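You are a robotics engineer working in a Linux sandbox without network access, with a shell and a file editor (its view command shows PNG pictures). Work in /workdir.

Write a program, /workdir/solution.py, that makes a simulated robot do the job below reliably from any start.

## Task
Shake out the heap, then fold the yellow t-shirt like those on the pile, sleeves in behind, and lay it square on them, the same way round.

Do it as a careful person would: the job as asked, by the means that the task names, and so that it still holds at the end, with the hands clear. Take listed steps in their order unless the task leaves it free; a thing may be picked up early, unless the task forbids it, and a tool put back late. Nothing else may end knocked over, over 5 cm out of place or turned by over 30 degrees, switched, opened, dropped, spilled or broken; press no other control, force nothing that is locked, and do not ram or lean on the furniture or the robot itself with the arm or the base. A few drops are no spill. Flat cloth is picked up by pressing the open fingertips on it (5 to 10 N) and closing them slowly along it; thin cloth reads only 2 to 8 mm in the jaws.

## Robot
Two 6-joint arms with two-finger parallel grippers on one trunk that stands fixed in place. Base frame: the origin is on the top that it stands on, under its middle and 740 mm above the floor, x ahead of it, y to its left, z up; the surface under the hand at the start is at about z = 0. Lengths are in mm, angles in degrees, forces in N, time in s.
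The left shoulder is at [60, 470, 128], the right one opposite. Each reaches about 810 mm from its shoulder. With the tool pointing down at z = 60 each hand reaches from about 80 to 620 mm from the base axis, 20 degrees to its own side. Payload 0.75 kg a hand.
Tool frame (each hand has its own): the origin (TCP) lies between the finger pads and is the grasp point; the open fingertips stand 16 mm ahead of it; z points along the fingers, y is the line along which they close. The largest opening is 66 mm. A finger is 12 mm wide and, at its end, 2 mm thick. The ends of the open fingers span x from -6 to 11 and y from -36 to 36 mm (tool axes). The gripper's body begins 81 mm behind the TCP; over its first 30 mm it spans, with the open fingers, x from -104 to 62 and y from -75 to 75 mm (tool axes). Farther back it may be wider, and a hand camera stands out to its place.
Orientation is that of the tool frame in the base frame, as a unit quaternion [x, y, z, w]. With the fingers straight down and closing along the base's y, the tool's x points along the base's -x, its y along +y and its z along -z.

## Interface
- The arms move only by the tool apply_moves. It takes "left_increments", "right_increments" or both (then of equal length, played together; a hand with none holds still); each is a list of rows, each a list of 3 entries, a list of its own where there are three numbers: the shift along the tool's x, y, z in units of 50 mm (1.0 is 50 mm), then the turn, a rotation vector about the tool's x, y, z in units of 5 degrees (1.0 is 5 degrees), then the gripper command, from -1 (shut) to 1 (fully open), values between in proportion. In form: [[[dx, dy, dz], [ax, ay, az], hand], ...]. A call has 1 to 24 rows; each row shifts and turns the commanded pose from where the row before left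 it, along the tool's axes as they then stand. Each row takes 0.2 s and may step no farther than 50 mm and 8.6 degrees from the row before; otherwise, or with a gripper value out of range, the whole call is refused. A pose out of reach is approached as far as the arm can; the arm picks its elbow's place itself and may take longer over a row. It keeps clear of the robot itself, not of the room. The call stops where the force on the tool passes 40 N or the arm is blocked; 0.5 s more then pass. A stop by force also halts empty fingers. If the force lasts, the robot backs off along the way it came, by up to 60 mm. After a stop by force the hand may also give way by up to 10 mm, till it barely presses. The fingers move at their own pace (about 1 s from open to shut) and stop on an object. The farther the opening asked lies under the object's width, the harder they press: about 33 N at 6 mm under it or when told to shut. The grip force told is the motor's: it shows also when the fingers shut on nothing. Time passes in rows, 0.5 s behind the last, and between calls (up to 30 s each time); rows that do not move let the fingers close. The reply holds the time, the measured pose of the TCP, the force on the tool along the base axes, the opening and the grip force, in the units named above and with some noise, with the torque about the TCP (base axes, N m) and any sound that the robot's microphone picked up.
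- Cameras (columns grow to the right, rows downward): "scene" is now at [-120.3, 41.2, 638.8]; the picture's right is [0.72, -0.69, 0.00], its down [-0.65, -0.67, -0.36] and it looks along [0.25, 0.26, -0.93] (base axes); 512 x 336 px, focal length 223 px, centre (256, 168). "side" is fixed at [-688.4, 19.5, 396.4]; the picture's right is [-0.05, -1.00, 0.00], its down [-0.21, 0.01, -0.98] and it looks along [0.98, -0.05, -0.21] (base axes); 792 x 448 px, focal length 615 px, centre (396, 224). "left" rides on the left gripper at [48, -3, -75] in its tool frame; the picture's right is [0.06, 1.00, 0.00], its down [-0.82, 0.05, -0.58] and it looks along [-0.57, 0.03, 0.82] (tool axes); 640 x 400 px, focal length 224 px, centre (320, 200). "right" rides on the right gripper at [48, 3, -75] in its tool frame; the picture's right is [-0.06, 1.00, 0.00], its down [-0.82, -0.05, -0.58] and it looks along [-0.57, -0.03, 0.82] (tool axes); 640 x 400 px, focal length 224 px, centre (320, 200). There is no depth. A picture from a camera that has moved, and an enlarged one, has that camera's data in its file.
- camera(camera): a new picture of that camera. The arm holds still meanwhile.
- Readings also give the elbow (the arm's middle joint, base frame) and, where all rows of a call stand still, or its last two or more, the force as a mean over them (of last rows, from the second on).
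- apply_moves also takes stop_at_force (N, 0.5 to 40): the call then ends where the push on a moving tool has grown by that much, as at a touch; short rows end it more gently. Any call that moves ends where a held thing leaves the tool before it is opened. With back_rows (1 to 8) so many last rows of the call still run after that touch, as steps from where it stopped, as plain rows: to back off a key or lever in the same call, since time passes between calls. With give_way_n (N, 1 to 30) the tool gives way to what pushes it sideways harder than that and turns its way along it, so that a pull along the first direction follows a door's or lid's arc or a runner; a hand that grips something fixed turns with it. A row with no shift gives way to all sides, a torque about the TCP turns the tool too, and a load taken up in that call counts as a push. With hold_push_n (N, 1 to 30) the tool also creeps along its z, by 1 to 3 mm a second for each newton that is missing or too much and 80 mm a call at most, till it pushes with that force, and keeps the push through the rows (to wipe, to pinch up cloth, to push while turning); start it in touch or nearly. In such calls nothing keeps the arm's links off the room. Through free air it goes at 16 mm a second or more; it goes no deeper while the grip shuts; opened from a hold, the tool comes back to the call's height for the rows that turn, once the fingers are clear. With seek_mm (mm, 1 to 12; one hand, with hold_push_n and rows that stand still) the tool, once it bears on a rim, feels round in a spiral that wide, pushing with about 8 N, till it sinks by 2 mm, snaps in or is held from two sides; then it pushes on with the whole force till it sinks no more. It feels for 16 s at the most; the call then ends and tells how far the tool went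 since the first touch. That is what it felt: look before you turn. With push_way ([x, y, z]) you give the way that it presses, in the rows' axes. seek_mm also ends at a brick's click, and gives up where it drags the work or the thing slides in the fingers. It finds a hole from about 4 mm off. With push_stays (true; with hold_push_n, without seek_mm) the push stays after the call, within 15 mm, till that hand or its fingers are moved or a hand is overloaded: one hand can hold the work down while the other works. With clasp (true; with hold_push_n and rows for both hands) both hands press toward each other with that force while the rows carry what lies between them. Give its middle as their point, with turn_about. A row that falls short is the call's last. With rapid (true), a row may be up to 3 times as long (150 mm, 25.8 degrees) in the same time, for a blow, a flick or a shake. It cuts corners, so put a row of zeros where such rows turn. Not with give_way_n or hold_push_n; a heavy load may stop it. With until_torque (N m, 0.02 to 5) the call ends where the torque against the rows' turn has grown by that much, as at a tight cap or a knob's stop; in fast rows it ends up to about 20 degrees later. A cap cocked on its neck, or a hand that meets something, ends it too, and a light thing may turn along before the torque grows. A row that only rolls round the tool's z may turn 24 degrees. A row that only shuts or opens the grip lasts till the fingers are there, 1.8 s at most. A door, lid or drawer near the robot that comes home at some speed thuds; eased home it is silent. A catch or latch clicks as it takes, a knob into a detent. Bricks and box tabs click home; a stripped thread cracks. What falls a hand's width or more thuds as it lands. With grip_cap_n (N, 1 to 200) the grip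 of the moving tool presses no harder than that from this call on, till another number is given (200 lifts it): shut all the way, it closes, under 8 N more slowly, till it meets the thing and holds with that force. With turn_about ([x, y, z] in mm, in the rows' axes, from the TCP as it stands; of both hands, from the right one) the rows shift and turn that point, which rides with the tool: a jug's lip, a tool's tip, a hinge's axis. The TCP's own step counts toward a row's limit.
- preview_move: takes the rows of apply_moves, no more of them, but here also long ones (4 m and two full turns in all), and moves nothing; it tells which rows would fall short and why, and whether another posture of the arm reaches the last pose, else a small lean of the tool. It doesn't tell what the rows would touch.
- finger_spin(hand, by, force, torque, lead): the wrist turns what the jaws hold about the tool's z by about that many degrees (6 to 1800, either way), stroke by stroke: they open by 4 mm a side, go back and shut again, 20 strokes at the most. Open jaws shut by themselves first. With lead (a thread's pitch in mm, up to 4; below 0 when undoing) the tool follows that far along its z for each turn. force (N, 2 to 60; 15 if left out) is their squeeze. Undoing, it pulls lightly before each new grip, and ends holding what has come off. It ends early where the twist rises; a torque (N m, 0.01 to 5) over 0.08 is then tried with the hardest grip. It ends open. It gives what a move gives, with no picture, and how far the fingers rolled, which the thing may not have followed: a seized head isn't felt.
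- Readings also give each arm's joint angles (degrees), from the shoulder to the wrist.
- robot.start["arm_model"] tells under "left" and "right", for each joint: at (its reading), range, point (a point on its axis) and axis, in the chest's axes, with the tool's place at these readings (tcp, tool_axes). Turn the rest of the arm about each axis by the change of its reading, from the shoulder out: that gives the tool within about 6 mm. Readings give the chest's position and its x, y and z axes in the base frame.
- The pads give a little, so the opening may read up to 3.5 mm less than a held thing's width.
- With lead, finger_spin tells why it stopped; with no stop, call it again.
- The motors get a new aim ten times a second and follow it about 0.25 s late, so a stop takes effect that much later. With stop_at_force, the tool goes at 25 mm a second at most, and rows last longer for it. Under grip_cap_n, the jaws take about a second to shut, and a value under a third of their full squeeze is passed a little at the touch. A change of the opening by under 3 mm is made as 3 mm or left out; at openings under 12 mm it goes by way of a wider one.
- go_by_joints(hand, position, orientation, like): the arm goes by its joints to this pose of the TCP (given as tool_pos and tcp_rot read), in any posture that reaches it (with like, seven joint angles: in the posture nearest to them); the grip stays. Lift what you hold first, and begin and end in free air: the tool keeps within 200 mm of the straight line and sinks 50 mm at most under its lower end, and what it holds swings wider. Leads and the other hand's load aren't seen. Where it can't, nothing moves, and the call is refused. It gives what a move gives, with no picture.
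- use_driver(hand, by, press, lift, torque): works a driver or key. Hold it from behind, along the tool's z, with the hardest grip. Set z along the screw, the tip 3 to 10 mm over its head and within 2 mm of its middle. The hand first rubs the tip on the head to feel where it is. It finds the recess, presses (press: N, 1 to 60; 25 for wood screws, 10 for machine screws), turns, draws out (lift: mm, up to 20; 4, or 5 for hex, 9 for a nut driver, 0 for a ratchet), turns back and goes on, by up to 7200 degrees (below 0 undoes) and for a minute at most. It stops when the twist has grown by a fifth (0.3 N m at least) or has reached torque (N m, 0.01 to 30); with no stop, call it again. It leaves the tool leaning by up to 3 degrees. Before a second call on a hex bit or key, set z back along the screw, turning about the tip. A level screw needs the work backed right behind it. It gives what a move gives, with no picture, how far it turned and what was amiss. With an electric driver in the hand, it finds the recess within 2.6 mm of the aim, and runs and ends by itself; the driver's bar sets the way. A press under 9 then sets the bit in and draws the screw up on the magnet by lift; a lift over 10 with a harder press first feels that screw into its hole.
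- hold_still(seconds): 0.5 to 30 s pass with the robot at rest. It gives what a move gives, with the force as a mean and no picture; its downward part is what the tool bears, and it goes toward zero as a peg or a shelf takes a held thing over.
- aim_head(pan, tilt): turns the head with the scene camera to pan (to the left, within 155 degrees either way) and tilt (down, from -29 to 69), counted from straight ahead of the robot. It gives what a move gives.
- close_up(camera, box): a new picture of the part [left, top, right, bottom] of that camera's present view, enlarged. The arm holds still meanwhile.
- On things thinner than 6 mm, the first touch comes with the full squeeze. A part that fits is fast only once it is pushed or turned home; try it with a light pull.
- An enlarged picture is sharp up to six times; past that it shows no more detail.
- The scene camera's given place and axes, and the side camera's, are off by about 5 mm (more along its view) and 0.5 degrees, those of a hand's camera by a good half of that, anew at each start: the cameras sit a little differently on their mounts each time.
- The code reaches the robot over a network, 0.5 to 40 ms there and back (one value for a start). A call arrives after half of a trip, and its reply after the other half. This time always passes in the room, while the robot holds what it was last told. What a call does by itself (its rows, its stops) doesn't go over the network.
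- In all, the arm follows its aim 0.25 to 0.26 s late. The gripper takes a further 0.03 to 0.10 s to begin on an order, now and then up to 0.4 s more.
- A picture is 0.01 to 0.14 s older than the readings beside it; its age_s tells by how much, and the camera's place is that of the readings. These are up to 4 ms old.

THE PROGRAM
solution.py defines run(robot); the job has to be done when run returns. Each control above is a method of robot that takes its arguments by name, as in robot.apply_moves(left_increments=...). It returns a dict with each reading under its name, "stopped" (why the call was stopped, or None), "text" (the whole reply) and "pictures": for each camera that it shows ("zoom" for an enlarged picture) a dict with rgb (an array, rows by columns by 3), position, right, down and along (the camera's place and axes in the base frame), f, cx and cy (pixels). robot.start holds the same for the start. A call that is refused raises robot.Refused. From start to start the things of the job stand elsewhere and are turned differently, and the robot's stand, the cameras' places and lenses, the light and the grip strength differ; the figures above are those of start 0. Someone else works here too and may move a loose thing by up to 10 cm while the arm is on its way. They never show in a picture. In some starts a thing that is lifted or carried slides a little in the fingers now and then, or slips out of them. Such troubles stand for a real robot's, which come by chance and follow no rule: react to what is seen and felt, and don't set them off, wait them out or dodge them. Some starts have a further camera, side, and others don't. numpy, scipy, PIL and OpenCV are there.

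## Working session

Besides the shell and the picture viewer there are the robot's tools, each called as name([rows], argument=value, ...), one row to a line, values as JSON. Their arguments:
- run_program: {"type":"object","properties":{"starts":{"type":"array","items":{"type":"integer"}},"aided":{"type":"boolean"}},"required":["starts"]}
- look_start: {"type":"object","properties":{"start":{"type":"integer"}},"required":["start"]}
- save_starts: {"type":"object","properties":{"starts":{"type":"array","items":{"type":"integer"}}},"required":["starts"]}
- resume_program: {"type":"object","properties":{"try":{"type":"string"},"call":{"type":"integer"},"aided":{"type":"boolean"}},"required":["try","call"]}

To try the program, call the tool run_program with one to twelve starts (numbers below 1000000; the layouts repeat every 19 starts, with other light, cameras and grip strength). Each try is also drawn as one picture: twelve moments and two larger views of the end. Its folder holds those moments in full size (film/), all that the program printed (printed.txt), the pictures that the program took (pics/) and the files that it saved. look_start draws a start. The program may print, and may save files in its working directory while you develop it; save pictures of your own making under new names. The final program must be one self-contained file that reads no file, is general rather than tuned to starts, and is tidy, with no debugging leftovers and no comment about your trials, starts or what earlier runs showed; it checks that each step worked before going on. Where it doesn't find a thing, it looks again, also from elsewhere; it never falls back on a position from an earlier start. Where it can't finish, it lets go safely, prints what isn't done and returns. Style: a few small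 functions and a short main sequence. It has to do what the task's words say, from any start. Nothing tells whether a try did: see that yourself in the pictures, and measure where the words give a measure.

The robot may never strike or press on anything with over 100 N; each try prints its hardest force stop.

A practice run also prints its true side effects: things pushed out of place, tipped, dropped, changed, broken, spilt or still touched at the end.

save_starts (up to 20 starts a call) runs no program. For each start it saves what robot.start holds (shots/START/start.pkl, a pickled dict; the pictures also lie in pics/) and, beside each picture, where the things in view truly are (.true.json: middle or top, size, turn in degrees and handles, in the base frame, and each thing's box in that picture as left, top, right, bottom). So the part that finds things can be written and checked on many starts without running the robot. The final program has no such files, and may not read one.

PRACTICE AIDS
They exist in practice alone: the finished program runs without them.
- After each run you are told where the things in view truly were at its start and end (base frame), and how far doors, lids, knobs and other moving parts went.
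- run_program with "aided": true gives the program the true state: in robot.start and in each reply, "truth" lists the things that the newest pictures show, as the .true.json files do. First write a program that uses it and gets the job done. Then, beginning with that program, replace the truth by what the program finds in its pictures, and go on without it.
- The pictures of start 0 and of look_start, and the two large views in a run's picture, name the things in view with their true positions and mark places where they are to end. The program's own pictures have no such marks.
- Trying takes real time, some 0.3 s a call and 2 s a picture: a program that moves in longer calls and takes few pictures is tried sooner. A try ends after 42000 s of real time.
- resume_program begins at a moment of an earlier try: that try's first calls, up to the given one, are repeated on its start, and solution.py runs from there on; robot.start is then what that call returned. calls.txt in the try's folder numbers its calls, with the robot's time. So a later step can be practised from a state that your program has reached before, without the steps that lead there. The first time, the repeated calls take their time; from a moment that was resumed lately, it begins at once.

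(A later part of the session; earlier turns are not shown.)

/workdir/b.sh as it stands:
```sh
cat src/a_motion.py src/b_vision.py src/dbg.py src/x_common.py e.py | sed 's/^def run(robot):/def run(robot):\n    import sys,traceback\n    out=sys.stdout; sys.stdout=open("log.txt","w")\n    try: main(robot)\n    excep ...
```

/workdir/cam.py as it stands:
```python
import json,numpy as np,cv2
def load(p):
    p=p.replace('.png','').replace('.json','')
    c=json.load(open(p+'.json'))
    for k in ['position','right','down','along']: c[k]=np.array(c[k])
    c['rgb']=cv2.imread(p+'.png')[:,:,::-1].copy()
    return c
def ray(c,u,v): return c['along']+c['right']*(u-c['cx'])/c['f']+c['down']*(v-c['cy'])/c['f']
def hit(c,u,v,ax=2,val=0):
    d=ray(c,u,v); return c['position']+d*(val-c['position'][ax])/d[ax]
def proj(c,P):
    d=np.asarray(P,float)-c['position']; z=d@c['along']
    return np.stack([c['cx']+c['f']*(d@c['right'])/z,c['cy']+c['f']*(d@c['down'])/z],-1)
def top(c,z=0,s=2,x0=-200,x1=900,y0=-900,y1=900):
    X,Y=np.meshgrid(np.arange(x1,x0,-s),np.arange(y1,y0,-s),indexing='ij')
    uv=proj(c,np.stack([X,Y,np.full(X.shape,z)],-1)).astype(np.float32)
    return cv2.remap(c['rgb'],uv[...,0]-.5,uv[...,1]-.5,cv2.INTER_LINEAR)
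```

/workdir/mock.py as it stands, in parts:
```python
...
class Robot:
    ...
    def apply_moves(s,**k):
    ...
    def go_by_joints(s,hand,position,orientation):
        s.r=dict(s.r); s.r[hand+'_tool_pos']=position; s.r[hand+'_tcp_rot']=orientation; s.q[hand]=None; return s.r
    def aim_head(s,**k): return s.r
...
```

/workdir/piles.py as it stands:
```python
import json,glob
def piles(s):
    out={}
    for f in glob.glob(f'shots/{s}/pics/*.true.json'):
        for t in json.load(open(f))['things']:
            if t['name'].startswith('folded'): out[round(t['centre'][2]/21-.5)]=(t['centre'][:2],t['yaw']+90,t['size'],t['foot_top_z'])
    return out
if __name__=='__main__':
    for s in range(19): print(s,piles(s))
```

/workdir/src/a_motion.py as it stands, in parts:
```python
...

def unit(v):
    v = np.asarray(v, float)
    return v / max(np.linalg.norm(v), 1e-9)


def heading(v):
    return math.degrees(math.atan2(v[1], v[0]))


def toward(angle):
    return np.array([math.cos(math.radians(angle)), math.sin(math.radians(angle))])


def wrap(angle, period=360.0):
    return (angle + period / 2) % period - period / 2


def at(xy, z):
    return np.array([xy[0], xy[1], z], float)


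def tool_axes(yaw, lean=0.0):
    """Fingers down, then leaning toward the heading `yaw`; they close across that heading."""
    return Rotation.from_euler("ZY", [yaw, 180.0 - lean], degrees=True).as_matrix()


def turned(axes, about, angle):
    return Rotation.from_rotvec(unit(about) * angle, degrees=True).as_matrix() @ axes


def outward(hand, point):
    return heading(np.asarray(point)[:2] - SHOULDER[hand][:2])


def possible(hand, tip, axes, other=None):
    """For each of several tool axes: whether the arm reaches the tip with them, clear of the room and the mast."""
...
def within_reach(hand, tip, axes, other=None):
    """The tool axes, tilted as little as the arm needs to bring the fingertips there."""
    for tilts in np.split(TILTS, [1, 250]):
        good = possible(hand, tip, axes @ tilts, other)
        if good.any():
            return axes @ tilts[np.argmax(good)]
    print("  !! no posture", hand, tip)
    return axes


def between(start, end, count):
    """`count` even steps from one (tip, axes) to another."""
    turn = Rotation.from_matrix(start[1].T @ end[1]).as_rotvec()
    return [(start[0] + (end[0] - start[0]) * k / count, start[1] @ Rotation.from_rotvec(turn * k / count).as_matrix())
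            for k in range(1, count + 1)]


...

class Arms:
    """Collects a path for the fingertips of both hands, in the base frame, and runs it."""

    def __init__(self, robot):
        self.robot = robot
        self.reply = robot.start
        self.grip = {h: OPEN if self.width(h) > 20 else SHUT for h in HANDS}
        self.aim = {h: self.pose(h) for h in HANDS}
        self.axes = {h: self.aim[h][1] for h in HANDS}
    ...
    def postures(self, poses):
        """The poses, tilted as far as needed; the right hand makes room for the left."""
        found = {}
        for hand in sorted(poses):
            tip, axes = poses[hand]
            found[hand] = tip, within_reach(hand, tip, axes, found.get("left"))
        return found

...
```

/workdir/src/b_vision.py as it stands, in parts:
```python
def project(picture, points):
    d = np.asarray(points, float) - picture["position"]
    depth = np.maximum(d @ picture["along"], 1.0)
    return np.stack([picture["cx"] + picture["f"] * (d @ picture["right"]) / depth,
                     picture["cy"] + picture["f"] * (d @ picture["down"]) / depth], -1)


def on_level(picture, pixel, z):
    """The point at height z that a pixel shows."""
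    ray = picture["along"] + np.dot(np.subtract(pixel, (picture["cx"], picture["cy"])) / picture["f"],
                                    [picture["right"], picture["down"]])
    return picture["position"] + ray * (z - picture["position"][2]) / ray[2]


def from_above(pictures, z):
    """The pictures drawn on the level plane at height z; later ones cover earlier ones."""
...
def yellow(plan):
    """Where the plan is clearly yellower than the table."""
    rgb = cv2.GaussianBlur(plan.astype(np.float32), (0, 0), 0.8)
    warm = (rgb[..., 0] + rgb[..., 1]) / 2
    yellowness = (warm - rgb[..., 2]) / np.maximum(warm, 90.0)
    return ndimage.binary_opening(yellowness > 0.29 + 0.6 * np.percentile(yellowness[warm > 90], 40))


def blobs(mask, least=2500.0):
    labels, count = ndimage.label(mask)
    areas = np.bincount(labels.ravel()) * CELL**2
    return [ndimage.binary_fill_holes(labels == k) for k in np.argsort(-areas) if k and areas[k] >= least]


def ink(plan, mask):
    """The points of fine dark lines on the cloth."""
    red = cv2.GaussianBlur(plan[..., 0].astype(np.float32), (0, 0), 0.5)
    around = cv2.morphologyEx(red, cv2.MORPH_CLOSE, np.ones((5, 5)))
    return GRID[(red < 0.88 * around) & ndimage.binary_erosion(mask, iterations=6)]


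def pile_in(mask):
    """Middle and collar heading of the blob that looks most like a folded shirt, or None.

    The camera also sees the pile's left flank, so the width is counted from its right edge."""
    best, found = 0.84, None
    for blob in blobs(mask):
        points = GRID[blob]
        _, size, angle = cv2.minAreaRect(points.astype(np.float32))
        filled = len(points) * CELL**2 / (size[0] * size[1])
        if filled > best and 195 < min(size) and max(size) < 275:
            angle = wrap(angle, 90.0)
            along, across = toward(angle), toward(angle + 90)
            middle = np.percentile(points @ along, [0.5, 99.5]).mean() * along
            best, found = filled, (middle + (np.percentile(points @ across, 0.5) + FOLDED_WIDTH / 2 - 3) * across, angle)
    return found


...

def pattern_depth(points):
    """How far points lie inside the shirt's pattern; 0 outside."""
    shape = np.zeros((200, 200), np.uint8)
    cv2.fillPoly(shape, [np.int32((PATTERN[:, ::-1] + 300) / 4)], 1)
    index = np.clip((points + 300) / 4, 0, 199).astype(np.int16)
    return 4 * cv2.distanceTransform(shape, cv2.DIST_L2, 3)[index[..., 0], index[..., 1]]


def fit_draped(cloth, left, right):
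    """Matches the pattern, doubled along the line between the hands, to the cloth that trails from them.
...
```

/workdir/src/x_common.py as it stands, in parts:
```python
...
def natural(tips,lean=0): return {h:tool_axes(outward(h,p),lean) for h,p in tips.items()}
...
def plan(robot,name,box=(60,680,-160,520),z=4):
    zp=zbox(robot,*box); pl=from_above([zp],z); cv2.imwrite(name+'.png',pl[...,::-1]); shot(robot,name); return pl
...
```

```bash
cd /workdir && mv src/x_common.py old/ && cp src/a_motion.py old/a_motion_v2.py && python3 - <<'EOF'
s=open('src/a_motion.py').read()
head='''"""Shakes out a heaped t-shirt, folds it with the sleeves in behind, and lays it on the pile.

The shirt is regrasped until it hangs by its hem, and is laid out face up. It is then lifted along its right fold line
and laid down in a loop that turns both sides under. Last, it is lifted across its middle and drawn onto the pile.
Lengths are in mm and angles in degrees, in the base frame.
"""
import math
import re
from collections import namedtuple

import cv2
import numpy as np
from scipy import ndimage
from scipy.spatial.transform import Rotation

HANDS = ("left", "right")
OTHER = {"left": "right", "right": "left"}
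OPEN, SHUT = 1.0, -1.0
UP = np.array([0.0, 0.0, 1.0])
PARK = {"left": np.array([350.0, 440.0, 215.0]), "right": np.array([330.0, -400.0, 185.0])}
SHOULDER = {"left": np.array([60.0, 470.0, 128.0]), "right": np.array([60.0, -470.0, 128.0])}
UPPER_ARM, FOREARM, WRIST_TO_TIP, TCP_TO_TIP = 305.9, 300.0, 216.0, 16.0
# Balls round the gripper: x, y, z in tool axes from the fingertips, and radius.
GRIPPER = np.array([[-5, 0, -55, 28], [-8, 48, -108, 30], [-8, -48, -108, 30], [-60, 0, -122, 22], [-97, 0, -118, 26],
                    [45, 0, -93, 16], [-10, 0, -160, 36], [0, 0, -216, 45]], float)
# Bounds of the free room over the table.
SIDE_WALL, BACK_WALL, SHELF_FRONT, SHELF_UNDERSIDE = 572.0, 675.0, 370.0, 640.0

# The plan view of the table: its cell size, the height it is drawn at, and the place of each cell.
CELL, CLOTH_LEVEL = 2.0, 4.0
GRID = np.stack(np.meshgrid(np.arange(740, -80, -CELL), np.arange(620, -560, -CELL), indexing="ij"), -1)

# The flat shirt, as (distance from the hem, distance from the centre line); its hem corners and cuffs, and where they point.
HALF_PATTERN = np.array([(0, 175), (288, 179), (285, 212), (375, 259), (450, 148), (488, 62), (478, 0)], float)
PATTERN = np.vstack([HALF_PATTERN, HALF_PATTERN[-2::-1] * [1, -1]])
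CORNERS = np.array([[(0, 175), (-0.7, 0.7)], [(0, -175), (-0.7, -0.7)], [(350, 246), (0, 1)], [(350, -246), (0, -1)]])
FOLDED_LENGTH, FOLDED_WIDTH = 244.0, 215.0

Corner = namedtuple("Corner", "place way free")
Spot = namedtuple("Spot", "place inward")


class Mishap(Exception):
    """A step did not work."""


'''
body=s[s.index('def unit'):s.index('class Arms')].replace('    print("  !! no posture", hand, tip)\n','')
arms='''def natural(tips, lean=0.0):
    """Tool axes that face away from each hand's shoulder."""
    return {hand: tool_axes(outward(hand, tip), lean) for hand, tip in tips.items()}


def pair(middle, angle, z, span):
    """Places for both hands, the left one toward `angle` from their middle."""
    half = toward(angle) * span / 2
    return {"left": at(middle + half, z), "right": at(middle - half, z)}


class Arms:
    """Collects a path for the fingertips of both hands, in the base frame, and runs it."""

    def __init__(self, robot):
        self.robot = robot
        self.reply = robot.start
        self.grip = {h: OPEN if self.width(h) > 20 else SHUT for h in HANDS}
        self.aim = {h: self.pose(h) for h in HANDS}
        self.commanded = dict(self.aim)
        self.axes = {h: self.aim[h][1] for h in HANDS}
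        self.path = []

    def pose(self, hand):
        axes = Rotation.from_quat(self.reply[hand + "_tcp_rot"]).as_matrix()
        return self.reply[hand + "_tool_pos"] + TCP_TO_TIP * axes[:, 2], axes

    def tip(self, hand):
        return self.pose(hand)[0]

    def span(self):
        return np.linalg.norm(self.tip("left") - self.tip("right"))

    def width(self, hand):
        return self.reply[hand + "_width"]

    def push(self, hand):
        return self.reply[hand + "_wrist_force"][2]

    def holding(self):
        return [h for h in HANDS if self.grip[h] == SHUT and self.width(h) > 0.6]

    def jump(self, hand, tip, axes):
        """Sends a hand to an absolute pose, from which later rows count."""
        self.reply = self.robot.go_by_joints(hand=hand, position=(tip - TCP_TO_TIP * axes[:, 2]).tolist(),
                                             orientation=Rotation.from_matrix(axes).as_quat().tolist())
        self.aim[hand] = self.commanded[hand] = self.pose(hand) if self.reply["stopped"] else (tip, axes)
        self.axes[hand] = axes

    def to(self, tips, axes=None, step=45.0):
        """Adds a straight leg of `step` mm a row. The hands keep their wished axes where they can."""
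        self.axes.update(axes or {})
        limit = PLAIN_ROW if step < 50 else RAPID_ROW
        goals = postures({h: (np.array(p, float), self.axes[h]) for h, p in tips.items()})
        for poses in steps(self.aim, goals, (step, 0.93 * limit[1])):
            for part in steps(self.aim, postures(poses), limit):
                self.add(part)
        return self

    def reach(self, tips, lean=0.0):
        return self.to(tips, natural(tips, lean))

    def by(self, hands, shift, step=45.0):
        return self.to({h: self.aim[h][0] + shift for h in hands}, step=step)

    def nudge(self, shifts):
        """Adds one short row without any turn."""
        return self.add({h: (self.aim[h][0] + shift, self.aim[h][1]) for h, shift in shifts.items()})

    def add(self, poses):
        self.path.append((poses, dict(self.grip)))
        self.aim = {**self.aim, **poses}
        return self

    def run(self):
        """Runs the path. It goes on after a stop only where the fingers merely let go of a fold that they brushed."""
        path, self.path = self.path, []
        held = [h for h in self.holding() if self.width(h) < 20 and all(grip[h] == SHUT for _, grip in path)]
        while path:
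            stopped = self.send(path[:24])
            lost = set(held) - set(self.holding())
            row = re.search(r"row (\\d+).*left the tool", stopped or "")
            if lost or (stopped and not row):
                self.aim = dict(self.commanded)
                raise Mishap("the shirt slipped out of the fingers" if lost else stopped)
            path = path[int(row[1]) if row else 24:]
            if row and path:
                path[:1] = [(poses, path[0][1]) for poses in steps(self.commanded, path[0][0], PLAIN_ROW)]
        self.aim = dict(self.commanded)

    def send(self, path):
        rows, rapid = {h: [] for poses, _ in path for h in poses}, False
        for poses, grip in path:
            for hand in rows:
                start, end = self.commanded[hand], poses.get(hand, self.commanded[hand])
                shift, spin = increment(start, end)
                rows[hand].append([(shift / 50).tolist(), (spin / 5).tolist(), grip[hand]])
                rapid |= np.linalg.norm(shift) > PLAIN_ROW[0] + 0.4 or np.linalg.norm(spin) > PLAIN_ROW[1] + 0.05
                self.commanded[hand] = end
        self.reply = self.robot.apply_moves(rapid=bool(rapid), **{h + "_increments": rows[h] for h in rows})
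        if self.reply["stopped"]:
            self.commanded.update({h: self.pose(h) for h in rows})
        return self.reply["stopped"]
'''
i=body.index('def between')
body=body[:i]+'''def postures(poses):
    """The hands' (tip, axes), tilted as far as needed; the right hand makes room for the left."""
    found = {}
    for hand in sorted(poses):
        tip, axes = poses[hand]
        found[hand] = tip, within_reach(hand, tip, axes, found.get("left"))
    return found


def increment(start, end):
    """The shift of the TCP and the turn from one (tip, axes) to another, in the first one's axes."""
    shift = end[0] - start[0] - TCP_TO_TIP * (end[1] - start[1])[:, 2]
    return start[1].T @ shift, Rotation.from_matrix(start[1].T @ end[1]).as_rotvec(degrees=True)


def steps(start, end, limit):
    """Even steps of the hands from one set of poses to another, none longer than `limit` (mm, degrees)."""
    moves = {h: increment(start[h], end[h]) for h in end}
    count = max(1, math.ceil(np.max(np.linalg.norm(list(moves.values()), axis=2) / limit)))
    return [{h: (start[h][0] + (end[h][0] - start[h][0]) * part,
                 start[h][1] @ Rotation.from_rotvec(moves[h][1] * part, degrees=True).as_matrix()) for h in end}
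            for part in np.arange(1, count + 1) / count]


'''
head=head.replace('UP = np','PLAIN_ROW, RAPID_ROW = (49.5, 8.5), (146.0, 25.0)\nUP = np')
open('src/a_motion.py','w').write(head+body+arms)

v=open('src/b_vision.py').read()
v=v[:v.index('def pile_in')]+v[v.index('def pattern_depth'):]
v=v.replace('    near =','    near =')
v+='''

def corner_near(points, guess, way, inset):
    """The spot to pinch the corner by that lies about `guess` and points along `way`."""
    corner = points[np.argmax(points @ way - 0.3 * np.linalg.norm(points - guess, axis=1))]
    if np.linalg.norm(corner - guess) > 130:
        raise Mishap("a corner of the shirt is not where it should be")
    inward = unit(points[np.linalg.norm(points - corner, axis=1) < 50].mean(0) - corner)
    return Spot(corner + inset * inward, inward)


class Outline:
    """Cloth that lies roughly lengthwise away from the robot, in its own axes: s along it and t to its left."""

    def __init__(self, points, angle=None):
        self.angle = wrap(cv2.minAreaRect(points.astype(np.float32))[2], 90.0) if angle is None else angle
        self.along, self.across = toward(self.angle), toward(self.angle + 90)
        self.s, self.t = points @ self.along, points @ self.across
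        self.near, self.far = np.percentile(self.s, [0.3, 99.9])
        self.length = self.far - self.near

    def place(self, s, t):
        return s * self.along + t * self.across

    def edges(self, s):
        """The right and the left edge at s."""
        band = self.t[abs(self.s - s) < 8]
        if not len(band):
            raise Mishap("the shirt is shorter than it should be")
        return np.array([band.min(), band.max()])

    def ends(self, t):
        """The near and the far end at t."""
        band = self.s[abs(self.t - t) < 8]
        if not len(band):
            raise Mishap("the shirt is narrower than it should be")
        return np.array([band.min(), band.max()])


def as_pile(points):
    """Middle and collar heading of the points if they look like the pile, else None.

    The camera also sees the pile's left flank, so the width is counted from its right edge."""
    shape = Outline(points)
    right, left = np.percentile(shape.t, [0.5, 99.5])
    filled = len(points) * CELL**2 / (shape.length * (left - right))
    if filled > 0.85 and abs(shape.length - FOLDED_LENGTH - 5) < 25 and abs(left - right - FOLDED_WIDTH - 8) < 25:
        return shape.place(shape.near + FOLDED_LENGTH / 2, right + FOLDED_WIDTH / 2 - 3), shape.angle
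    return None


def fingertip_in(picture, tip, axes):
    """Where the picture shows the shut fingertips that are read at `tip` on the table, or None."""
    grey = cv2.GaussianBlur(picture["rgb"].mean(2).astype(np.float32), (0, 0), 1.0)
    pixels = np.dstack(np.meshgrid(np.arange(grey.shape[1]), np.arange(grey.shape[0]))) + 0.5
    centre = project(picture, tip)
    near = np.linalg.norm(pixels - centre, axis=2) < 36 * picture["f"] / ((tip - picture["position"]) @ picture["along"])
    finger, table = np.percentile(grey[near], [2, 80])
    if finger > 0.6 * table:
        return None
    dark = pixels[near & (grey < finger + 0.3 * (table - finger))]
    ahead = dark @ unit(project(picture, tip + axes[:, 2]) - centre)
    return on_level(picture, dark[ahead > ahead.max() - 4].mean(0), 0.0)


class Eyes:
    """Finds the shirt and the pile with the head camera."""

    def __init__(self, robot):
        self.robot = robot
        self.offset = np.zeros(3)
        self.pile, self.pile_area = None, np.zeros(GRID.shape[:2], bool)
        self.turn_to(0)

    def turn_to(self, pan):
        self.robot.aim_head(pan=pan, tilt=63)
        self.view = self.robot.camera(camera="scene")["pictures"]["scene"]

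    def close_up(self, xs, ys):
        """An enlarged picture of that part of the table, its camera put right by the offset."""
        pixels = project(self.view, [(x, y, 0) for x in xs for y in ys])
        box = [*np.maximum(pixels.min(0) - 3, 0), *np.minimum(pixels.max(0) + 3, self.view["rgb"].shape[1::-1])]
        picture = self.robot.close_up(camera="scene", box=[int(edge) for edge in box])["pictures"]["zoom"]
        return {**picture, "position": picture["position"] + self.offset}

    def raised(self, points, z):
        """The true places of points of the plan that lie at height z."""
        camera = self.view["position"] + self.offset
        return camera[:2] + (points - camera[:2]) * (camera[2] - z) / (camera[2] - CLOTH_LEVEL)

    def look(self):
        """Draws a new plan of the table."""
        tiles = [self.close_up(xs, ys) for xs in ((-80, 260), (260, 700)) for ys in ((60, 580), (-440, 60))]
        self.plan = from_above(tiles, CLOTH_LEVEL)
        self.cloth = yellow(self.plan)

    def find_pile(self):
        for blob in blobs(self.cloth):
            found = as_pile(self.raised(GRID[blob], 32.0))
            if found and found[0][1] < -60:
                self.pile, self.pile_area = found, ndimage.binary_dilation(blob, iterations=4)
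                return True
        return False

    def shirt(self):
        """The cells of the plan that the shirt covers."""
        found = blobs(self.cloth & ~self.pile_area)
        if not found:
            raise Mishap("the shirt is not to be seen on the table")
        return found[0]
'''
open('src/b_vision.py','w').write('\n'+v.lstrip('\n').join(['\n','']))
EOF
cat > src/c_hands.py <<'EOF'


def pinch_axes(hand, spot, least_lean):
    """Tool axes that put both fingertips on the table, closing across the spot's inward way as nearly as the arm can."""
    yaw = outward(hand, spot.place)
    twist = wrap(heading(spot.inward) - yaw, 180.0)
    for share in (1, 0.75, 0.5, 0.25, 0):
        leans = sorted(range(least_lean or -20, 50 if share else 60, 5), key=abs)
        axes = np.array([tool_axes(yaw + share * twist, lean) for lean in leans])
        good = possible(hand, at(spot.place, -10), axes) & possible(hand, at(spot.place, 70), axes)
        if good.any():
            return axes[np.argmax(good)]
    return None


def depth_for(arms, hand, push):
    """How much lower the soft arm has to aim so that it presses with `push` newtons."""
    stiffness = min(1.6, 2.7e5 / np.sum((arms.tip(hand) - SHOULDER[hand])[:2] ** 2))
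    return np.clip((push - arms.push(hand)) / stiffness, -6, 12) + (3 if arms.push(hand) < 6 else 0)


def touch_down(arms, places, axes, level=1.0):
    """Lowers the fingertips onto what lies at the places."""
    for height in (70, 27, 9, 0):
        arms.to({h: at(place, level + height) for h, place in places.items()}, axes)
    arms.run()
    for _ in range(2):
        arms.nudge({h: -UP * depth_for(arms, h, 7.0) for h in places if arms.push(h) < 5.5}).run()


def shut(arms, hands):
    for hand in hands:
        arms.grip[hand] = SHUT
    for rise in (-1.1, -1.1, -1.1, 1.1, -1.1):
        arms.nudge({h: UP * rise for h in hands})
    arms.run()


def pinch(arms, spots, opening=0.2, least_lean=0, level=1.0):
    """Presses the open fingertips on the cloth and closes them along it; a hand that misses tries farther in."""
    for push in (10.0, 12.0, 14.0):
        axes = {h: pinch_axes(h, spot, least_lean) for h, spot in spots.items()}
        if any(found is None for found in axes.values()):
            raise Mishap("the place to pinch is out of reach")
        arms.grip.update({h: opening for h in spots})
        touch_down(arms, {h: spot.place for h, spot in spots.items()}, axes, level)
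        arms.nudge({h: -UP * depth_for(arms, h, push) for h in spots})
        shut(arms, spots)
        spots = {h: Spot(place + 9 * inward, inward) for h, (place, inward) in spots.items() if h not in arms.holding()}
        if not spots:
            return
    raise Mishap("the fingers did not catch the cloth")


def release(arms, hands, opening=0.0):
    """Opens the fingers and draws them off the cloth."""
    arms.grip.update({h: opening for h in hands})
    for back in (1.1, 1.1, 1.1, 4, 20):
        arms.nudge({h: -back * arms.aim[h][1][:, 2] for h in hands})
    return arms.by(hands, 45 * UP)


def shake(arms, hands, stroke=65.0):
    for _ in range(2):
        arms.by(hands, -stroke * UP, step=140).by(hands, stroke * UP, step=140)
    return arms


def put_down(arms):
    """Lays down whatever is held, on the free part of the table, and clears the hands."""
    held = arms.holding()
    if held and max(arms.tip(h)[2] for h in held) > 60:
        release(arms, [OTHER[held[0]]]).reach({OTHER[held[0]]: PARK[OTHER[held[0]]]}).run()
        arms.by(held[:1], 100 * UP).reach({held[0]: (220, 80, 540)}, 30).reach({held[0]: (500, 100, 35)}).run()
    release(arms, HANDS, OPEN).reach(PARK).run()
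EOF
cat > src/d_task.py <<'EOF'


def calibrate(arms, eyes):
    """Touches the bare table with both hands and shifts the camera so that it sees them where they are read."""
    eyes.look()
    cloth = GRID[eyes.cloth]
    for x in (450, 500, 400, 300, 200):
        spots = {"left": Spot(np.array([x, 200.0]), toward(-90)), "right": Spot(np.array([x, 20.0]), toward(90))}
        if all((np.linalg.norm(cloth - spot.place, axis=1) > 70).all() for spot in spots.values()):
            break
    else:
        return
    arms.grip.update({h: SHUT for h in HANDS})
    touch_down(arms, {h: spots[h].place for h in HANDS}, {h: pinch_axes(h, spots[h], 25) for h in HANDS})
    errors = []
    for hand in HANDS:
        tip, axes = arms.pose(hand)
        tip = at(tip + 2.5 * axes[:, 0], 0)
        seen = fingertip_in(eyes.close_up(tip[0] + [-90, 90], tip[1] + [-80, 80]), tip, axes)
        if seen is not None and np.linalg.norm(tip - seen) < 28:
            errors.append(tip - seen)
    if errors:
        eyes.offset = eyes.offset + np.mean(errors, axis=0)
    arms.by(HANDS, 80 * UP)


def survey(arms, eyes):
    """Clears the view and looks at the table, from other sides too if the pile or the shirt does not show."""
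    arms.reach(PARK).run()
    for pan in (0, -20, 20, 0):
        if pan != eyes.pan:
            eyes.turn_to(pan)
        eyes.look()
        if (eyes.find_pile() or eyes.pile) and blobs(eyes.cloth & ~eyes.pile_area):
            break
    return GRID[eyes.shirt()]


def pick_up(arms, eyes):
    """Takes the shirt in the left hand: a heap by its top, anything flatter by a corner."""
    points = survey(arms, eyes)
    middle = points.mean(0)
    if np.linalg.norm(points - middle, axis=1).max() < 170:
        top = eyes.raised(middle, 60.0)
        arms.grip["left"] = OPEN
        arms.reach({"left": at(top, 175)}).by(["left"], -110 * UP).run()
        shut(arms, ["left"])
        if arms.holding():
            return
        release(arms, ["left"]).by(["left"], 70 * UP)
        points = survey(arms, eyes)
        middle = points.mean(0)
    handy = points[(abs(np.linalg.norm(points - SHOULDER["left"][:2], axis=1) - 450) < 250) & (points[:, 0] > 90)]
    if not len(handy):
        raise Mishap("the shirt lies out of reach")
    corner = handy[np.argmax(np.linalg.norm(handy - middle, axis=1))]
    pinch(arms, {"left": corner_near(points, corner, unit(corner - middle), 18)}, 0.5)


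def take_by_ends(arms, eyes):
    """Shakes the shirt from the left hand and trails it out, until it hangs at full length; the right takes its far end."""
    end = np.array([540.0, 400.0])
    for _ in range(4):
        arms.by(["left"], 90 * UP).reach({"left": (200, 90, 630), "right": PARK["right"]}, 30)
        shake(arms, ["left"]).reach({"left": (140, 30, 540)}, 30).reach({"left": at(end, 35)}).run()
        eyes.look()
        points = GRID[eyes.shirt()]
        tip = points[np.argmax(np.linalg.norm(points - end, axis=1))]
        spot = corner_near(points, tip, unit(tip - end), 16)
        if np.linalg.norm(tip - end) > 460 and pinch_axes("right", spot, 0) is not None:
            return pinch(arms, {"right": spot}, 0.4)
        release(arms, ["left"], 0.6)
        pinch(arms, {"left": spot}, 0.4)
    raise Mishap("the shirt does not hang out to its length")


def drape(arms):
    """Spreads the shirt between the hands, shakes it and draws it away from the robot over the table."""
    span = arms.span() + 8
    arms.by(HANDS, 60 * UP).reach(pair((270, 130), 90, 445, span))
    shake(arms, HANDS).reach(pair((150, 90), 80, 440, span))
    arms.reach(pair((520, 150), 90, 35, span)).to(pair((600, 140), 90, 30, span)).run()


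def next_hold(arms, eyes):
    """From the draped shirt, the spots that bring the hands nearer to its hem corners, and whether these are then held."""
    eyes.look()
    cloth = eyes.shirt()
    points, tips = GRID[cloth], {h: arms.tip(h)[:2] + (10, 0) for h in HANDS}
    overlap, corners = fit_draped(cloth, tips["left"], tips["right"])
    for is_hem, both in ((True, corners[:2]), (False, corners[2:])) if overlap > 0.72 else ():
        holders = [h for h in HANDS if any(np.linalg.norm(c.place - tips[h]) < 85 and not c.free for c in both)]
        free = sorted((c for c in both if c.free), key=lambda c: -c.place[1])
        if len(holders) + len(free) == 2 and (is_hem or free):
            spots = {h: corner_near(points, c.place, c.way, 10 if is_hem else 15)
                     for h, c in zip((h for h in HANDS if h not in holders), free)}
            if all(pinch_axes(h, spot, 0) is not None for h, spot in spots.items()):
                return spots, is_hem
    return None, False


def take_by_hem(arms, eyes):
    """Shakes out the heap and changes the hold until each hand has a corner of the hem."""
    pick_up(arms, eyes)
    take_by_ends(arms, eyes)
    for _ in range(7):
        drape(arms)
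        spots, is_hem = next_hold(arms, eyes)
        if spots is None:
            points = GRID[eyes.shirt()]
            release(arms, HANDS, 0.3).reach({"right": PARK["right"]})
            pinch(arms, {"left": corner_near(points, points[np.argmin(points[:, 0])], toward(180), 15)}, 0.4)
            take_by_ends(arms, eyes)
            continue
        if spots:
            release(arms, spots, 0.3)
            pinch(arms, spots)
        if is_hem and 270 < arms.span() < 370:
            return
    raise Mishap("the hem was not found")


def lay_out(arms):
    """Hangs the shirt by its hem and lays it flat, the collar away from the robot."""
    span = np.clip(arms.span() + 12, 325, 350)
    arms.by(HANDS, 60 * UP).reach(pair((340, 110), 90, 520, span), 50).reach(pair((615, 110), 90, 520, span), 90).run()
    arms.reach(pair((160, 135), 90, 35, span)).to(pair((100, 135), 90, 10, span)).run()
    release(arms, HANDS)


def body_of(points):
    """The outline of the laid-out shirt along its centre line, and that line's t."""
    rough = Outline(points, 0.0)
    stations = rough.near + np.arange(30, 251, 20)
    middles = [rough.edges(s).mean() for s in stations]
    shape = Outline(points, math.degrees(math.atan(np.polyfit(stations, middles, 1)[0])))
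    return shape, np.median([shape.edges(shape.near + s).mean() for s in range(30, 251, 20)])


def lies_flat(shape, centre):
    widths = [np.ptp(shape.edges(shape.near + s)) for s in range(40, 261, 20)]
    shoulders = [np.ptp(shape.ends(centre + t)) for t in (-100, 100)]
    return min(widths) > 320 and max(widths) < 385 and 468 < shape.length < 520 and min(shoulders) > 450


def shows_print(eyes, shape, centre):
    marks = ink(eyes.plan, eyes.shirt())
    s, t = marks @ shape.along - shape.near, marks @ shape.across - centre
    inked = np.histogram2d(s, t, bins=(10, 6), range=((240, 400), (-48, 48)))[0] > 1
    return inked.mean() > 0.3


def hem_spots(points):
    shape, centre = body_of(points)
    return {hand: corner_near(points, shape.place(shape.near, centre + 175 * side), toward(shape.angle + 135 * side), 10)
            for hand, side in zip(HANDS, (1, -1))}


def change_hands(arms, eyes):
    """Lays the hem down between the arms, so that each hand can take the corner that the other had."""
    span = arms.span() + 8
    arms.by(HANDS, 60 * UP).reach(pair((300, 190), 45, 480, span), 50).reach(pair((320, 210), 0, 400, span), 30)
    arms.reach(pair((320, 170), 0, 170, span)).reach(pair((320, 50), 0, 30, span)).reach(pair((320, 0), 0, 12, span)).run()
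    far, near = arms.tip("left")[:2], arms.tip("right")[:2]
    release(arms, HANDS)
    points = survey(arms, eyes)
    pinch(arms, {"left": corner_near(points, near, toward(-135), 10), "right": corner_near(points, far, toward(-45), 10)})
    arms.by(HANDS, 60 * UP).reach(pair((330, 90), 135, 330, arms.span()), 20)


def lay_face_up(arms, eyes):
    """From a hold on the hem, lays the shirt out until it is smooth and face up. Gives its outline and centre line."""
    for _ in range(4):
        lay_out(arms)
        points = survey(arms, eyes)
        shape, centre = body_of(points)
        if shape.length < 420:
            raise Mishap("the shirt was not held by its hem")
        face_up = shows_print(eyes, shape, centre)
        if face_up and lies_flat(shape, centre):
            return shape, centre
        pinch(arms, hem_spots(points))
        if not face_up:
            change_hands(arms, eyes)
    raise Mishap("the shirt does not lie flat and face up")


def fold_sides_under(arms, eyes, shape, centre):
    """Lifts the shirt along its right fold line, so that this side hangs behind, and lays it over its own left side."""
    edge, wanted, sweep = 15.0, np.array([198.0, 203.0]), np.array([262.0, 218.0])
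    pinch(arms, {"left": Spot(shape.place(shape.ends(centre - 100)[1] - 18, centre - 100), -shape.along),
                 "right": Spot(shape.place(shape.ends(centre - 97)[0] + 13, centre - 97), shape.along)})
    span = arms.span() + 6

    def line(ys, z):
        near = 615 - span
        return {"left": (near + math.sqrt(span**2 - (ys[0] - ys[1])**2), edge + ys[0], z), "right": (near, edge + ys[1], z + 8)}

    for _ in range(4):
        arms.by(HANDS, 60 * UP).to(line((30, 20), 385)).to(line(sweep, 205), step=30).run()
        arms.to(line((135, 125), 160), step=30).to(line((80, 80), 88), step=30).to(line((0, 0), 10), step=25).run()
        eyes.look()
        strip = Outline(GRID[eyes.shirt()], heading(arms.tip("left") - arms.tip("right")))
        ends = np.array([arms.tip(h)[:2] @ strip.along for h in HANDS])
        stations = np.linspace(ends[0] - 70, ends[1] + 30, 12)
        widths = np.array([strip.edges(s)[1] for s in stations]) - arms.tip("left")[:2] @ strip.across
        trend = np.polyfit(stations, widths, 1)
        excess = np.polyval(trend, ends) - wanted
        if abs(excess).max() < 9 and np.ptp(widths - np.polyval(trend, stations)) < 16:
            return release(arms, HANDS, -0.3)
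        sweep = sweep - np.clip(1.8 * excess, -45, 45)
    raise Mishap("the sides did not fold to the pile's width")


def fold_onto_pile(arms, eyes):
    """Lifts the strip across its middle, its ends still on the table, and draws it onto the pile, the collar half on top."""
    strip = Outline(survey(arms, eyes))
    widths = [np.ptp(strip.edges(s)) for s in np.linspace(strip.near + 25, strip.far - 60, 14)]
    if not (465 < strip.length < 520 and 182 < min(widths) and max(widths) < 232):
        raise Mishap("the sides are not folded neatly")
    if eyes.pile is None:
        raise Mishap("the pile is not to be seen")
    fold = (strip.near + strip.far) / 2 - 8
    right, left = strip.edges(fold)
    pinch(arms, {"left": Spot(strip.place(fold, left - 25), -strip.across),
                 "right": Spot(strip.place(fold, right + 25), strip.across)}, OPEN, least_lean=20, level=4.0)
    span, tilt = arms.span() + 6, (arms.tip("left") - arms.tip("right"))[2] / 2

    def line(middle, angle, z):
        tips = pair(middle, angle + 90, z, span)
        return {"left": tips["left"] + tilt * UP, "right": tips["right"] - tilt * UP}

    for shift, z in ((25, 72), (120, 175), (-110, 160)):
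        arms.to(line(strip.place(fold + shift, (right + left) / 2), strip.angle, z), step=35)
    pile, angle = eyes.pile
    way = toward(angle)
    arms.to(line(pile + 160 * way + 220 * toward(90 + min(angle, 0)), (strip.angle + angle) / 2, 172), step=35)
    arms.to(line(pile + 160 * way, angle, 172), step=35).run()
    clear_of_mast = {"left": turned(tool_axes(angle - 90), at(toward(130), 0), 35), "right": tool_axes(angle + 90, 5)}
    arms.to(line(pile + 20 * way, angle, 175), clear_of_mast, step=35).to(line(pile - 83 * way, angle, 97), step=30)
    arms.to(line(pile - 101 * way, angle, 68), step=25).run()
    release(arms, HANDS, -0.1).by(HANDS, np.array([60.0, 0.0, 100.0]))


def overhang(arms, eyes):
    """How far cloth stands out beyond the pile's edges, at most."""
    arms.reach(PARK).run()
    eyes.look()
    pile, angle = eyes.pile
    shape = Outline(eyes.raised(GRID[np.any(blobs(eyes.cloth), axis=0)], 42.0) - pile, angle)
    return max(np.percentile(abs(shape.s), 99.8) - FOLDED_LENGTH / 2, np.percentile(abs(shape.t), 99.8) - FOLDED_WIDTH / 2)


def run(robot):
    arms, eyes = Arms(robot), Eyes(robot)
    for hand, axes in natural(PARK).items():
        arms.jump(hand, PARK[hand] + 40 * UP, axes)
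    calibrate(arms, eyes)
    for _ in range(6):
        try:
            take_by_hem(arms, eyes)
            fold_sides_under(arms, eyes, *lay_face_up(arms, eyes))
            fold_onto_pile(arms, eyes)
            overhang(arms, eyes)
            print("The shirt lies folded on the pile.")
            return
        except Mishap as mishap:
            print(f"Starting over: {mishap}.")
            put_down(arms)
    print("Not done: the shirt is not folded on the pile.")
EOF
python3 - <<'EOF'
import re
v=open('/workdir/src/b_vision.py').read()
v=v.replace('''        self.robot.aim_head(pan=pan, tilt=63)
''','''        self.pan = pan
        self.robot.aim_head(pan=pan, tilt=63)
''')
open('/workdir/src/b_vision.py','w').write(v)
s=open('/workdir/src/a_motion.py').read()
s=s.replace('''        self.path.append((poses, dict(self.grip)))
''','''        if poses:
            self.path.append((poses, dict(self.grip)))
''')
open('/workdir/src/a_motion.py','w').write(s)
EOF
cat > src/dbg.py <<'EOF'


# ---------------- debug hooks (not part of the final program)
import time,sys,traceback,pickle
T0=time.time(); DBG={'n':0,'limit':230,'stage':'','data':[]}
np.set_printoptions(precision=0,suppress=True,linewidth=200)
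class TimeUp(Exception): pass
def _f(x):
    if isinstance(x,np.ndarray): return '('+','.join(_f(v) for v in x.ravel())+')' if x.size<7 else f'<{x.shape}>'
    if isinstance(x,(float,np.floating)): return f'{x:.2f}' if abs(x)<1.5 else f'{x:.0f}'
    if isinstance(x,dict): return '{'+' '.join(f'{k[0]}:{_f(v)}' for k,v in x.items())+'}' if len(x)<4 else '{..}'
    if isinstance(x,(list,tuple)): return '['+' '.join(_f(v) for v in x)+']'
    if isinstance(x,Outline): return f'<a={x.angle:.0f} {x.near:.0f}..{x.far:.0f} L={x.length:.0f}>'
    if isinstance(x,(Arms,Eyes)): return ''
    return str(x)
def st(A,tag=''):
    r=A.reply; s=f"      {tag} t={r['time']} real={time.time()-T0:.0f}"
    for h in HANDS: s+=f" | {h[0]} {_f(A.tip(h))} e{_f((A.tip(h)-A.commanded[h][0]).astype(int))} ln={math.degrees(math.acos(min(1,-A.pose(h)[1][2,2]))):.0f} F{_f(np.array(r[h+'_wrist_force']).astype(int))} w={A.width(h)} g={r[h+'_grip_force']:.0f}"
    print(s+(' STOP '+r['stopped'][:70] if r['stopped'] else ''))
def truth(r):
    for t in r.get('truth') or []:
        if t['name']=='yellow t-shirt': return t
def _send(self,path,f=Arms.send):
    if self.reply['time']>DBG['limit']: raise TimeUp()
    r=f(self,path); DBG['A']=self; st(self,DBG['stage']); return r
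Arms.send=_send
def _look(self,f=Eyes.look):
    f(self); DBG['n']+=1; name=f"p{DBG['n']:02d}_{DBG['stage']}"; DBG['E']=self
    cv2.imwrite(name+'.png',self.plan[...,::-1])
    r=self.robot.camera(camera='scene'); t=truth(r); A=DBG.get('A')
    DBG['data'].append(dict(name=name,truth=r.get('truth'),tips=A and {h:A.tip(h) for h in HANDS},offset=self.offset,cam=self.view['position'],pile=self.pile,t=r['time']))
    print('   LOOK',name,t and _f([t.get(k) for k in ('own_corners','neck','lies_open','top_z')]))
Eyes.look=_look
def _wrap(name,stage):
    f=globals()[name]
    def g(*a,**k):
        old=DBG['stage']
        if stage: DBG['stage']=name; print('>',name,'t=',DBG['A'].reply['time'] if 'A' in DBG else 0)
        if name=='pinch': print('  pinch',_f(list(a)),k or '')
        try: r=f(*a,**k)
        finally: DBG['stage']=old
        if r is not None and not isinstance(r,Arms): print('  =',name,_f(r))
        return r
    globals()[name]=g
for _n in 'calibrate pick_up take_by_ends drape next_hold lay_face_up change_hands fold_sides_under fold_onto_pile overhang put_down take_back'.split():
    if _n in globals(): _wrap(_n,True)
for _n in 'pinch fit_draped as_pile fingertip_in lies_flat shows_print body_of'.split():
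    if _n in globals(): _wrap(_n,False)
def _wr(hand,tip,axes,other=None,f=within_reach):
    r=f(hand,tip,axes,other)
    if not possible(hand,tip,r[None],other)[0]: print('  !! no posture',hand,_f(tip))
    return r
within_reach=_wr
def zside(robot,name,x0,x1,y0,y1,z,cam='side'):
    if cam not in robot.start['pictures'] and cam=='side' and not DBG.get('side'): return
    pic=robot.camera(camera=cam)['pictures'][cam]; uv=project(pic,[(x,y,zz) for x in (x0,x1) for y in (y0,y1) for zz in (0,z)]); h,w=pic['rgb'].shape[:2]
    p=robot.close_up(camera=cam,box=[int(v) for v in (*np.maximum(uv.min(0),0),*np.minimum(uv.max(0),[w,h]))])['pictures']['zoom']; cv2.imwrite(name+'.png',p['rgb'][...,::-1])
main=run
def run(robot):
    out=sys.stdout; sys.stdout=open('log.txt','w')
    try:
        main(robot)
        c=DBG['E'].pile[0]
        zside(robot,'end_top',c[0]-170,c[0]+170,c[1]-170,c[1]+170,60,'scene'); zside(robot,'end_side',c[0]-170,c[0]+170,c[1]-170,c[1]+170,100)
    except Exception: traceback.print_exc(file=sys.stdout); print(traceback.format_exc()[-100:],file=out)
    finally: sys.stdout.close(); sys.stdout=out; pickle.dump(DBG['data'],open('data.pkl','wb'))
EOF
echo 'cat src/a_motion.py src/b_vision.py src/c_hands.py src/d_task.py > final.py; cat final.py src/dbg.py e.py > solution.py' > b.sh; echo > e.py; sh b.sh; python3 -c "import solution"; wc final.py
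```

```text
  789  4654 36565 final.py
```

```bash
cd /workdir && cat > mock2.py <<'EOF'
"""kinematic dry run of the whole solution.py with drawn plans: python3 mock2.py pile_start"""
import sys,os,numpy as np,cv2
import mock
from piles import piles
S=mock.S; c,a=piles(int(sys.argv[1]))[1][:2]; c=np.array(c)
R=mock.Robot(['/workdir/runs/007_start1/pics/004_scene.png']); pic=mock.load('runs/007_start1/pics/004_scene.png')
R.camera=lambda camera: dict(R.r,pictures={camera:pic})
for h in S.HANDS: R.r[h+'_wrist_force']=[0,0,8]
seen={}
def px(P): return np.int32((S.GRID[0,0]-np.array(P,float))[:,::-1]/2)
def fake(tiles,z):
    st=S.DBG['stage']; k=seen[st]=seen.get(st,0)+1
    im=np.full((*S.GRID.shape[:2],3),150,np.uint8); Y=(245,195,80)
    def old(f):
        o=cv2.imread('/workdir/runs/'+f)[...,::-1].copy(); m=S.blobs(S.yellow(o))[0]; im[m]=o[m]; return m
    u,v=S.toward(a),S.toward(a+90); cam=pic['position']
    cv2.fillPoly(im,[px([cam[:2]+(c+i*123*u+j*110*v-cam[:2])*1.046 for i,j in((1,1),(1,-1),(-1,-1),(-1,1))])],Y)
    if st in('calibrate','pick_up'): cv2.fillPoly(im,[px([(40,90),(40,250),(210,250),(210,90)])],Y)
    if st=='take_by_ends': cv2.fillPoly(im,[px([(540,400),(400,200),(340,210) if k==1 else (160,60),(380,340)])],Y)
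    if st=='next_hold': old('011_start1/lay0.png')
    if st=='lay_face_up':
        m=old('011_start1/lay1.png')
        if k==1: im[m]=Y
    if st=='change_hands': cv2.fillPoly(im,[px([(145,-5),(495,-5),(480,260),(160,260)])],Y)
    if st.startswith('fold'): cv2.fillPoly(im,[px([(150,10),(636,10),(636,213),(150,218)])],Y)
    return im
S.from_above=fake
os.makedirs('/tmp/mk',exist_ok=True); os.chdir('/tmp/mk'); S.run(R)
EOF
time timeout 300 python3 mock2.py 1; cut -c1-170 /tmp/mk/log.txt | sed 's/e([^)]*) //g; s/F([^)]*) //g; s/ g=[0-9]*//g; s/\[\[\[.*//'
cat > /tmp/j.py <<'EOF'
import pickle,sys; sys.path.insert(0,'/workdir')
from final import *
for s in range(1,9):
    D=pickle.load(open(f'/workdir/runs/016_start{s}/cal.pkl','rb')); out=[]
    for o in D['obs']:
        if o['tag']=='-3' and abs(o['tip'][0]-410)<15 and o['tip'][1]>-10:
            tip=at(o['tip']+2.5*o['axes'][:,0],0); p={k:(np.array(v) if isinstance(v,list) else v) for k,v in o['pics']['scene'].items()}
            r=fingertip_in(p,tip,o['axes']); out.append(None if r is None else (tip-r)[:2].round())
    print(s,out)
EOF
python3 /tmp/j.py
```

```text
> calibrate t= 0
   LOOK p01_calibrate 
      calibrate t=3.5 real=1 | l (450,200,1.00) ln=25 w=3 | r (450,20,1.00) ln=25 w=3
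> pick_up t= 3.5
      pick_up t=6.8 real=1 | l (350,440,215) ln=0 w=3 | r (330,-400,185) ln=0 w=3
   LOOK p02_pick_up 
  = as_pile [(98,-208) 17]
      pick_up t=10.5 real=2 | l (106,157,65) ln=0 w=66.0 | r (330,-400,185) ln=0 w=3
      pick_up t=12.0 real=2 | l (106,157,62) ln=0 w=3 | r (330,-400,185) ln=0 w=3
> take_by_ends t= 12.0
      take_by_ends t=17.3 real=3 | l (140,30,540) ln=57 w=3 | r (330,-400,185) ln=30 w=3
      take_by_ends t=21.2 real=3 | l (540,400,35) ln=0 w=3 | r (330,-400,185) ln=30 w=3
   LOOK p03_take_by_ends 
  pinch [ {l:[(354,220) (0.87,0.50)]} 0.40] 
      take_by_ends t=24.9 real=3 | l (354,220,1.00) ln=0 w=46.199999999999996 | r (330,-400,185) ln=30 w=3
      take_by_ends t=26.6 real=3 | l (354,220,-4) ln=0 w=3 | r (330,-400,185) ln=30 w=3
      take_by_ends t=31.9 real=4 | l (200,90,565) ln=59 w=3 | r (330,-400,185) ln=30 w=3
      take_by_ends t=37.0 real=4 | l (540,400,35) ln=0 w=3 | r (330,-400,185) ln=30 w=3
   LOOK p04_take_by_ends 
  pinch [ {r:[(176,74) (0.77,0.64)]} 0.40] 
      take_by_ends t=40.5 real=4 | l (540,400,35) ln=0 w=3 | r (176,74,1.00) ln=0 w=46.199999999999996
      take_by_ends t=42.2 real=4 | l (540,400,35) ln=0 w=3 | r (176,74,-5) ln=0 w=3
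> drape t= 42.2
      drape t=47.5 real=5 | l (294,355,315) ln=19 w=3 | r (234,-138,315) ln=13 w=3
      drape t=50.4 real=5 | l (600,389,30) ln=21 w=3 | r (600,-109,30) ln=18 w=3
> next_hold t= 50.4
   LOOK p05_next_hold 
  = fit_draped [0.96 [[(246,-47) (-0.68,-0.72) True] [(234,303) (-0.72,0.68) True] [(598,-107) (0.03,-1.00) False] [(582,385) (-0.03,1.00) False]]]
  = next_hold [{l:[(254,288) (0.81,-0.59)] r:[(261,-33) (0.74,0.67)]} True]
  pinch [ {l:[(254,288) (0.81,-0.59)] r:[(261,-33) (0.74,0.67)]}] 
       t=54.5 real=6 | l (254,288,1.00) ln=0 w=39.6 | r (261,-33,1.00) ln=0 w=39.6
       t=56.2 real=6 | l (254,288,-4) ln=0 w=3 | r (261,-33,-4) ln=0 w=3
> lay_face_up t= 56.2
  !! jump left [482. 282. 519.] [-24. -23.  97. -15.  14.  16.] [-27. -16.  91.  26.  15. -23.]
  !! jump right [448. -69. 519.] [48.  1. 67. -1. 26. -1.] [ 43.   2.  71.  28.  17. -28.]
      lay_face_up t=61.5 real=6 | l (536,277,520) ln=92 w=3 | r (536,-57,520) ln=92 w=3
      lay_face_up t=62.4 real=6 | l (615,277,520) ln=93 w=3 | r (615,-57,520) ln=101 w=3
      lay_face_up t=67.5 real=6 | l (100,302,10) ln=9 w=3 | r (100,-32,10) ln=3 w=3
      lay_face_up t=71.8 real=6 | l (350,440,215) ln=0 w=33.0 | r (330,-400,185) ln=0 w=33.0
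   LOOK p06_lay_face_up 
  = as_pile [(98,-208) 17]
  = body_of [<a=-1 87..574 L=488> 125]
  = shows_print False
  = body_of [<a=-1 87..574 L=488> 125]
  pinch [ {l:[(98,292) (0.63,-0.78)] r:[(95,-43) (0.70,0.72)]}] 
      lay_face_up t=74.9 real=7 | l (98,292,1.00) ln=20 w=39.6 | r (95,-43,1.00) ln=0 w=39.6
      lay_face_up t=76.6 real=7 | l (98,292,-4) ln=20 w=3 | r (95,-43,-4) ln=0 w=3
> change_hands t= 76.6
      change_hands t=81.9 real=8 | l (394,310,445) ln=63 w=3 | r (172,59,445) ln=54 w=3
      change_hands t=86.4 real=8 | l (492,-0.00,12) ln=15 w=3 | r (148,0.00,12) ln=0 w=3
      change_hands t=90.5 real=8 | l (350,440,215) ln=0 w=33.0 | r (330,-400,185) ln=0 w=33.0
   LOOK p07_change_hands 
  = as_pile [(98,-208) 17]
  pinch [ {l:[(153,5) (0.74,0.67)] r:[(487,3) (-0.70,0.71)]}] 
      change_hands t=95.0 real=8 | l (153,5,1.00) ln=0 w=39.6 | r (487,3,1.00) ln=25 w=39.6
      change_hands t=96.7 real=8 | l (153,5,-4) ln=0 w=3 | r (487,3,-5) ln=25 w=3
      lay_face_up t=102.0 real=8 | l (379,283,520) ln=56 w=3 | r (379,-63,520) ln=64 w=3
  !! jump left [482. 288. 519.] [-23. -23.  97. -15.  14.  16.] [-26. -17.  91.  26.  15. -23.]
      lay_face_up t=104.5 real=8 | l (615,283,520) ln=93 w=3 | r (615,-63,520) ln=99 w=3
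      lay_face_up t=109.4 real=8 | l (100,308,10) ln=9 w=3 | r (100,-38,10) ln=0 w=3
      lay_face_up t=113.9 real=8 | l (350,440,215) ln=0 w=33.0 | r (330,-400,185) ln=0 w=33.0
   LOOK p08_lay_face_up 
  = as_pile [(98,-208) 17]
  = body_of [<a=-1 88..573 L=485> 125]
  = shows_print True
  = lies_flat True
  = lay_face_up [<a=-1 88..573 L=485> 125]
> fold_sides_under t= 113.9
  pinch [ {l:[(546,16) (-1.00,0.02)] r:[(101,26) (1.00,-0.02)]}] 
      fold_sides_under t=117.4 real=9 | l (546,16,1.00) ln=35 w=39.6 | r (101,26,1.00) ln=0 w=39.6
      fold_sides_under t=119.1 real=9 | l (546,16,-6) ln=35 w=3 | r (101,26,-4) ln=0 w=3
      fold_sides_under t=123.6 real=9 | l (613,277,205) ln=35 w=3 | r (164,233,213) ln=51 w=3
      fold_sides_under t=126.9 real=9 | l (615,15,10) ln=47 w=3 | r (164,15,18) ln=0 w=3
   LOOK p09_fold_sides_under 
> fold_onto_pile t= 126.9
      fold_onto_pile t=131.2 real=9 | l (350,440,215) ln=0 w=23.099999999999998 | r (330,-400,185) ln=0 w=23.099999999999998
   LOOK p10_fold_onto_pile 
  = as_pile [(98,-208) 17]
  pinch [ {l:[(385,191) (-0.00,-1.00)] r:[(385,35) (0.00,1.00)]} 1.00] {'least_lean': 20, 'level': 4.0}
      fold_onto_pile t=134.5 real=9 | l (385,191,4) ln=20 w=66.0 | r (385,35,4) ln=24 w=66.0
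      fold_onto_pile t=136.2 real=9 | l (385,191,-0.66) ln=20 w=3 | r (385,35,-2) ln=24 w=3
      fold_onto_pile t=141.5 real=9 | l (227,-84,173) ln=20 w=3 | r (275,-239,171) ln=20 w=3
      fold_onto_pile t=144.8 real=9 | l (-22,-161,69) ln=35 w=3 | r (26,-316,67) ln=5 w=3
> overhang t= 144.8
      overhang t=150.1 real=10 | l (330,401,216) ln=3 w=29.7 | r (314,-395,189) ln=0 w=29.7
      overhang t=150.8 real=10 | l (350,440,215) ln=0 w=29.7 | r (330,-400,185) ln=0 w=29.7
   LOOK p11_overhang 
  = overhang 12
The shirt lies folded on the pile.
1 [array([-5., -5.]), array([-14.,  -1.])]
2 [array([-10.,  -5.]), array([-11.,  -5.])]
3 [array([-0.,  6.]), array([-0.,  3.])]
4 [array([-3., -1.]), array([-4., -4.])]
5 [array([-4., -5.]), array([-10.,  -9.])]
6 [array([13., -1.]), array([12., -1.])]
7 [array([-5., -3.]), array([  1., -10.])]
8 [array([-13.,   6.]), array([-7.,  6.])]
real	0m14.850s
user	0m8.910s
sys	0m0.679s
```

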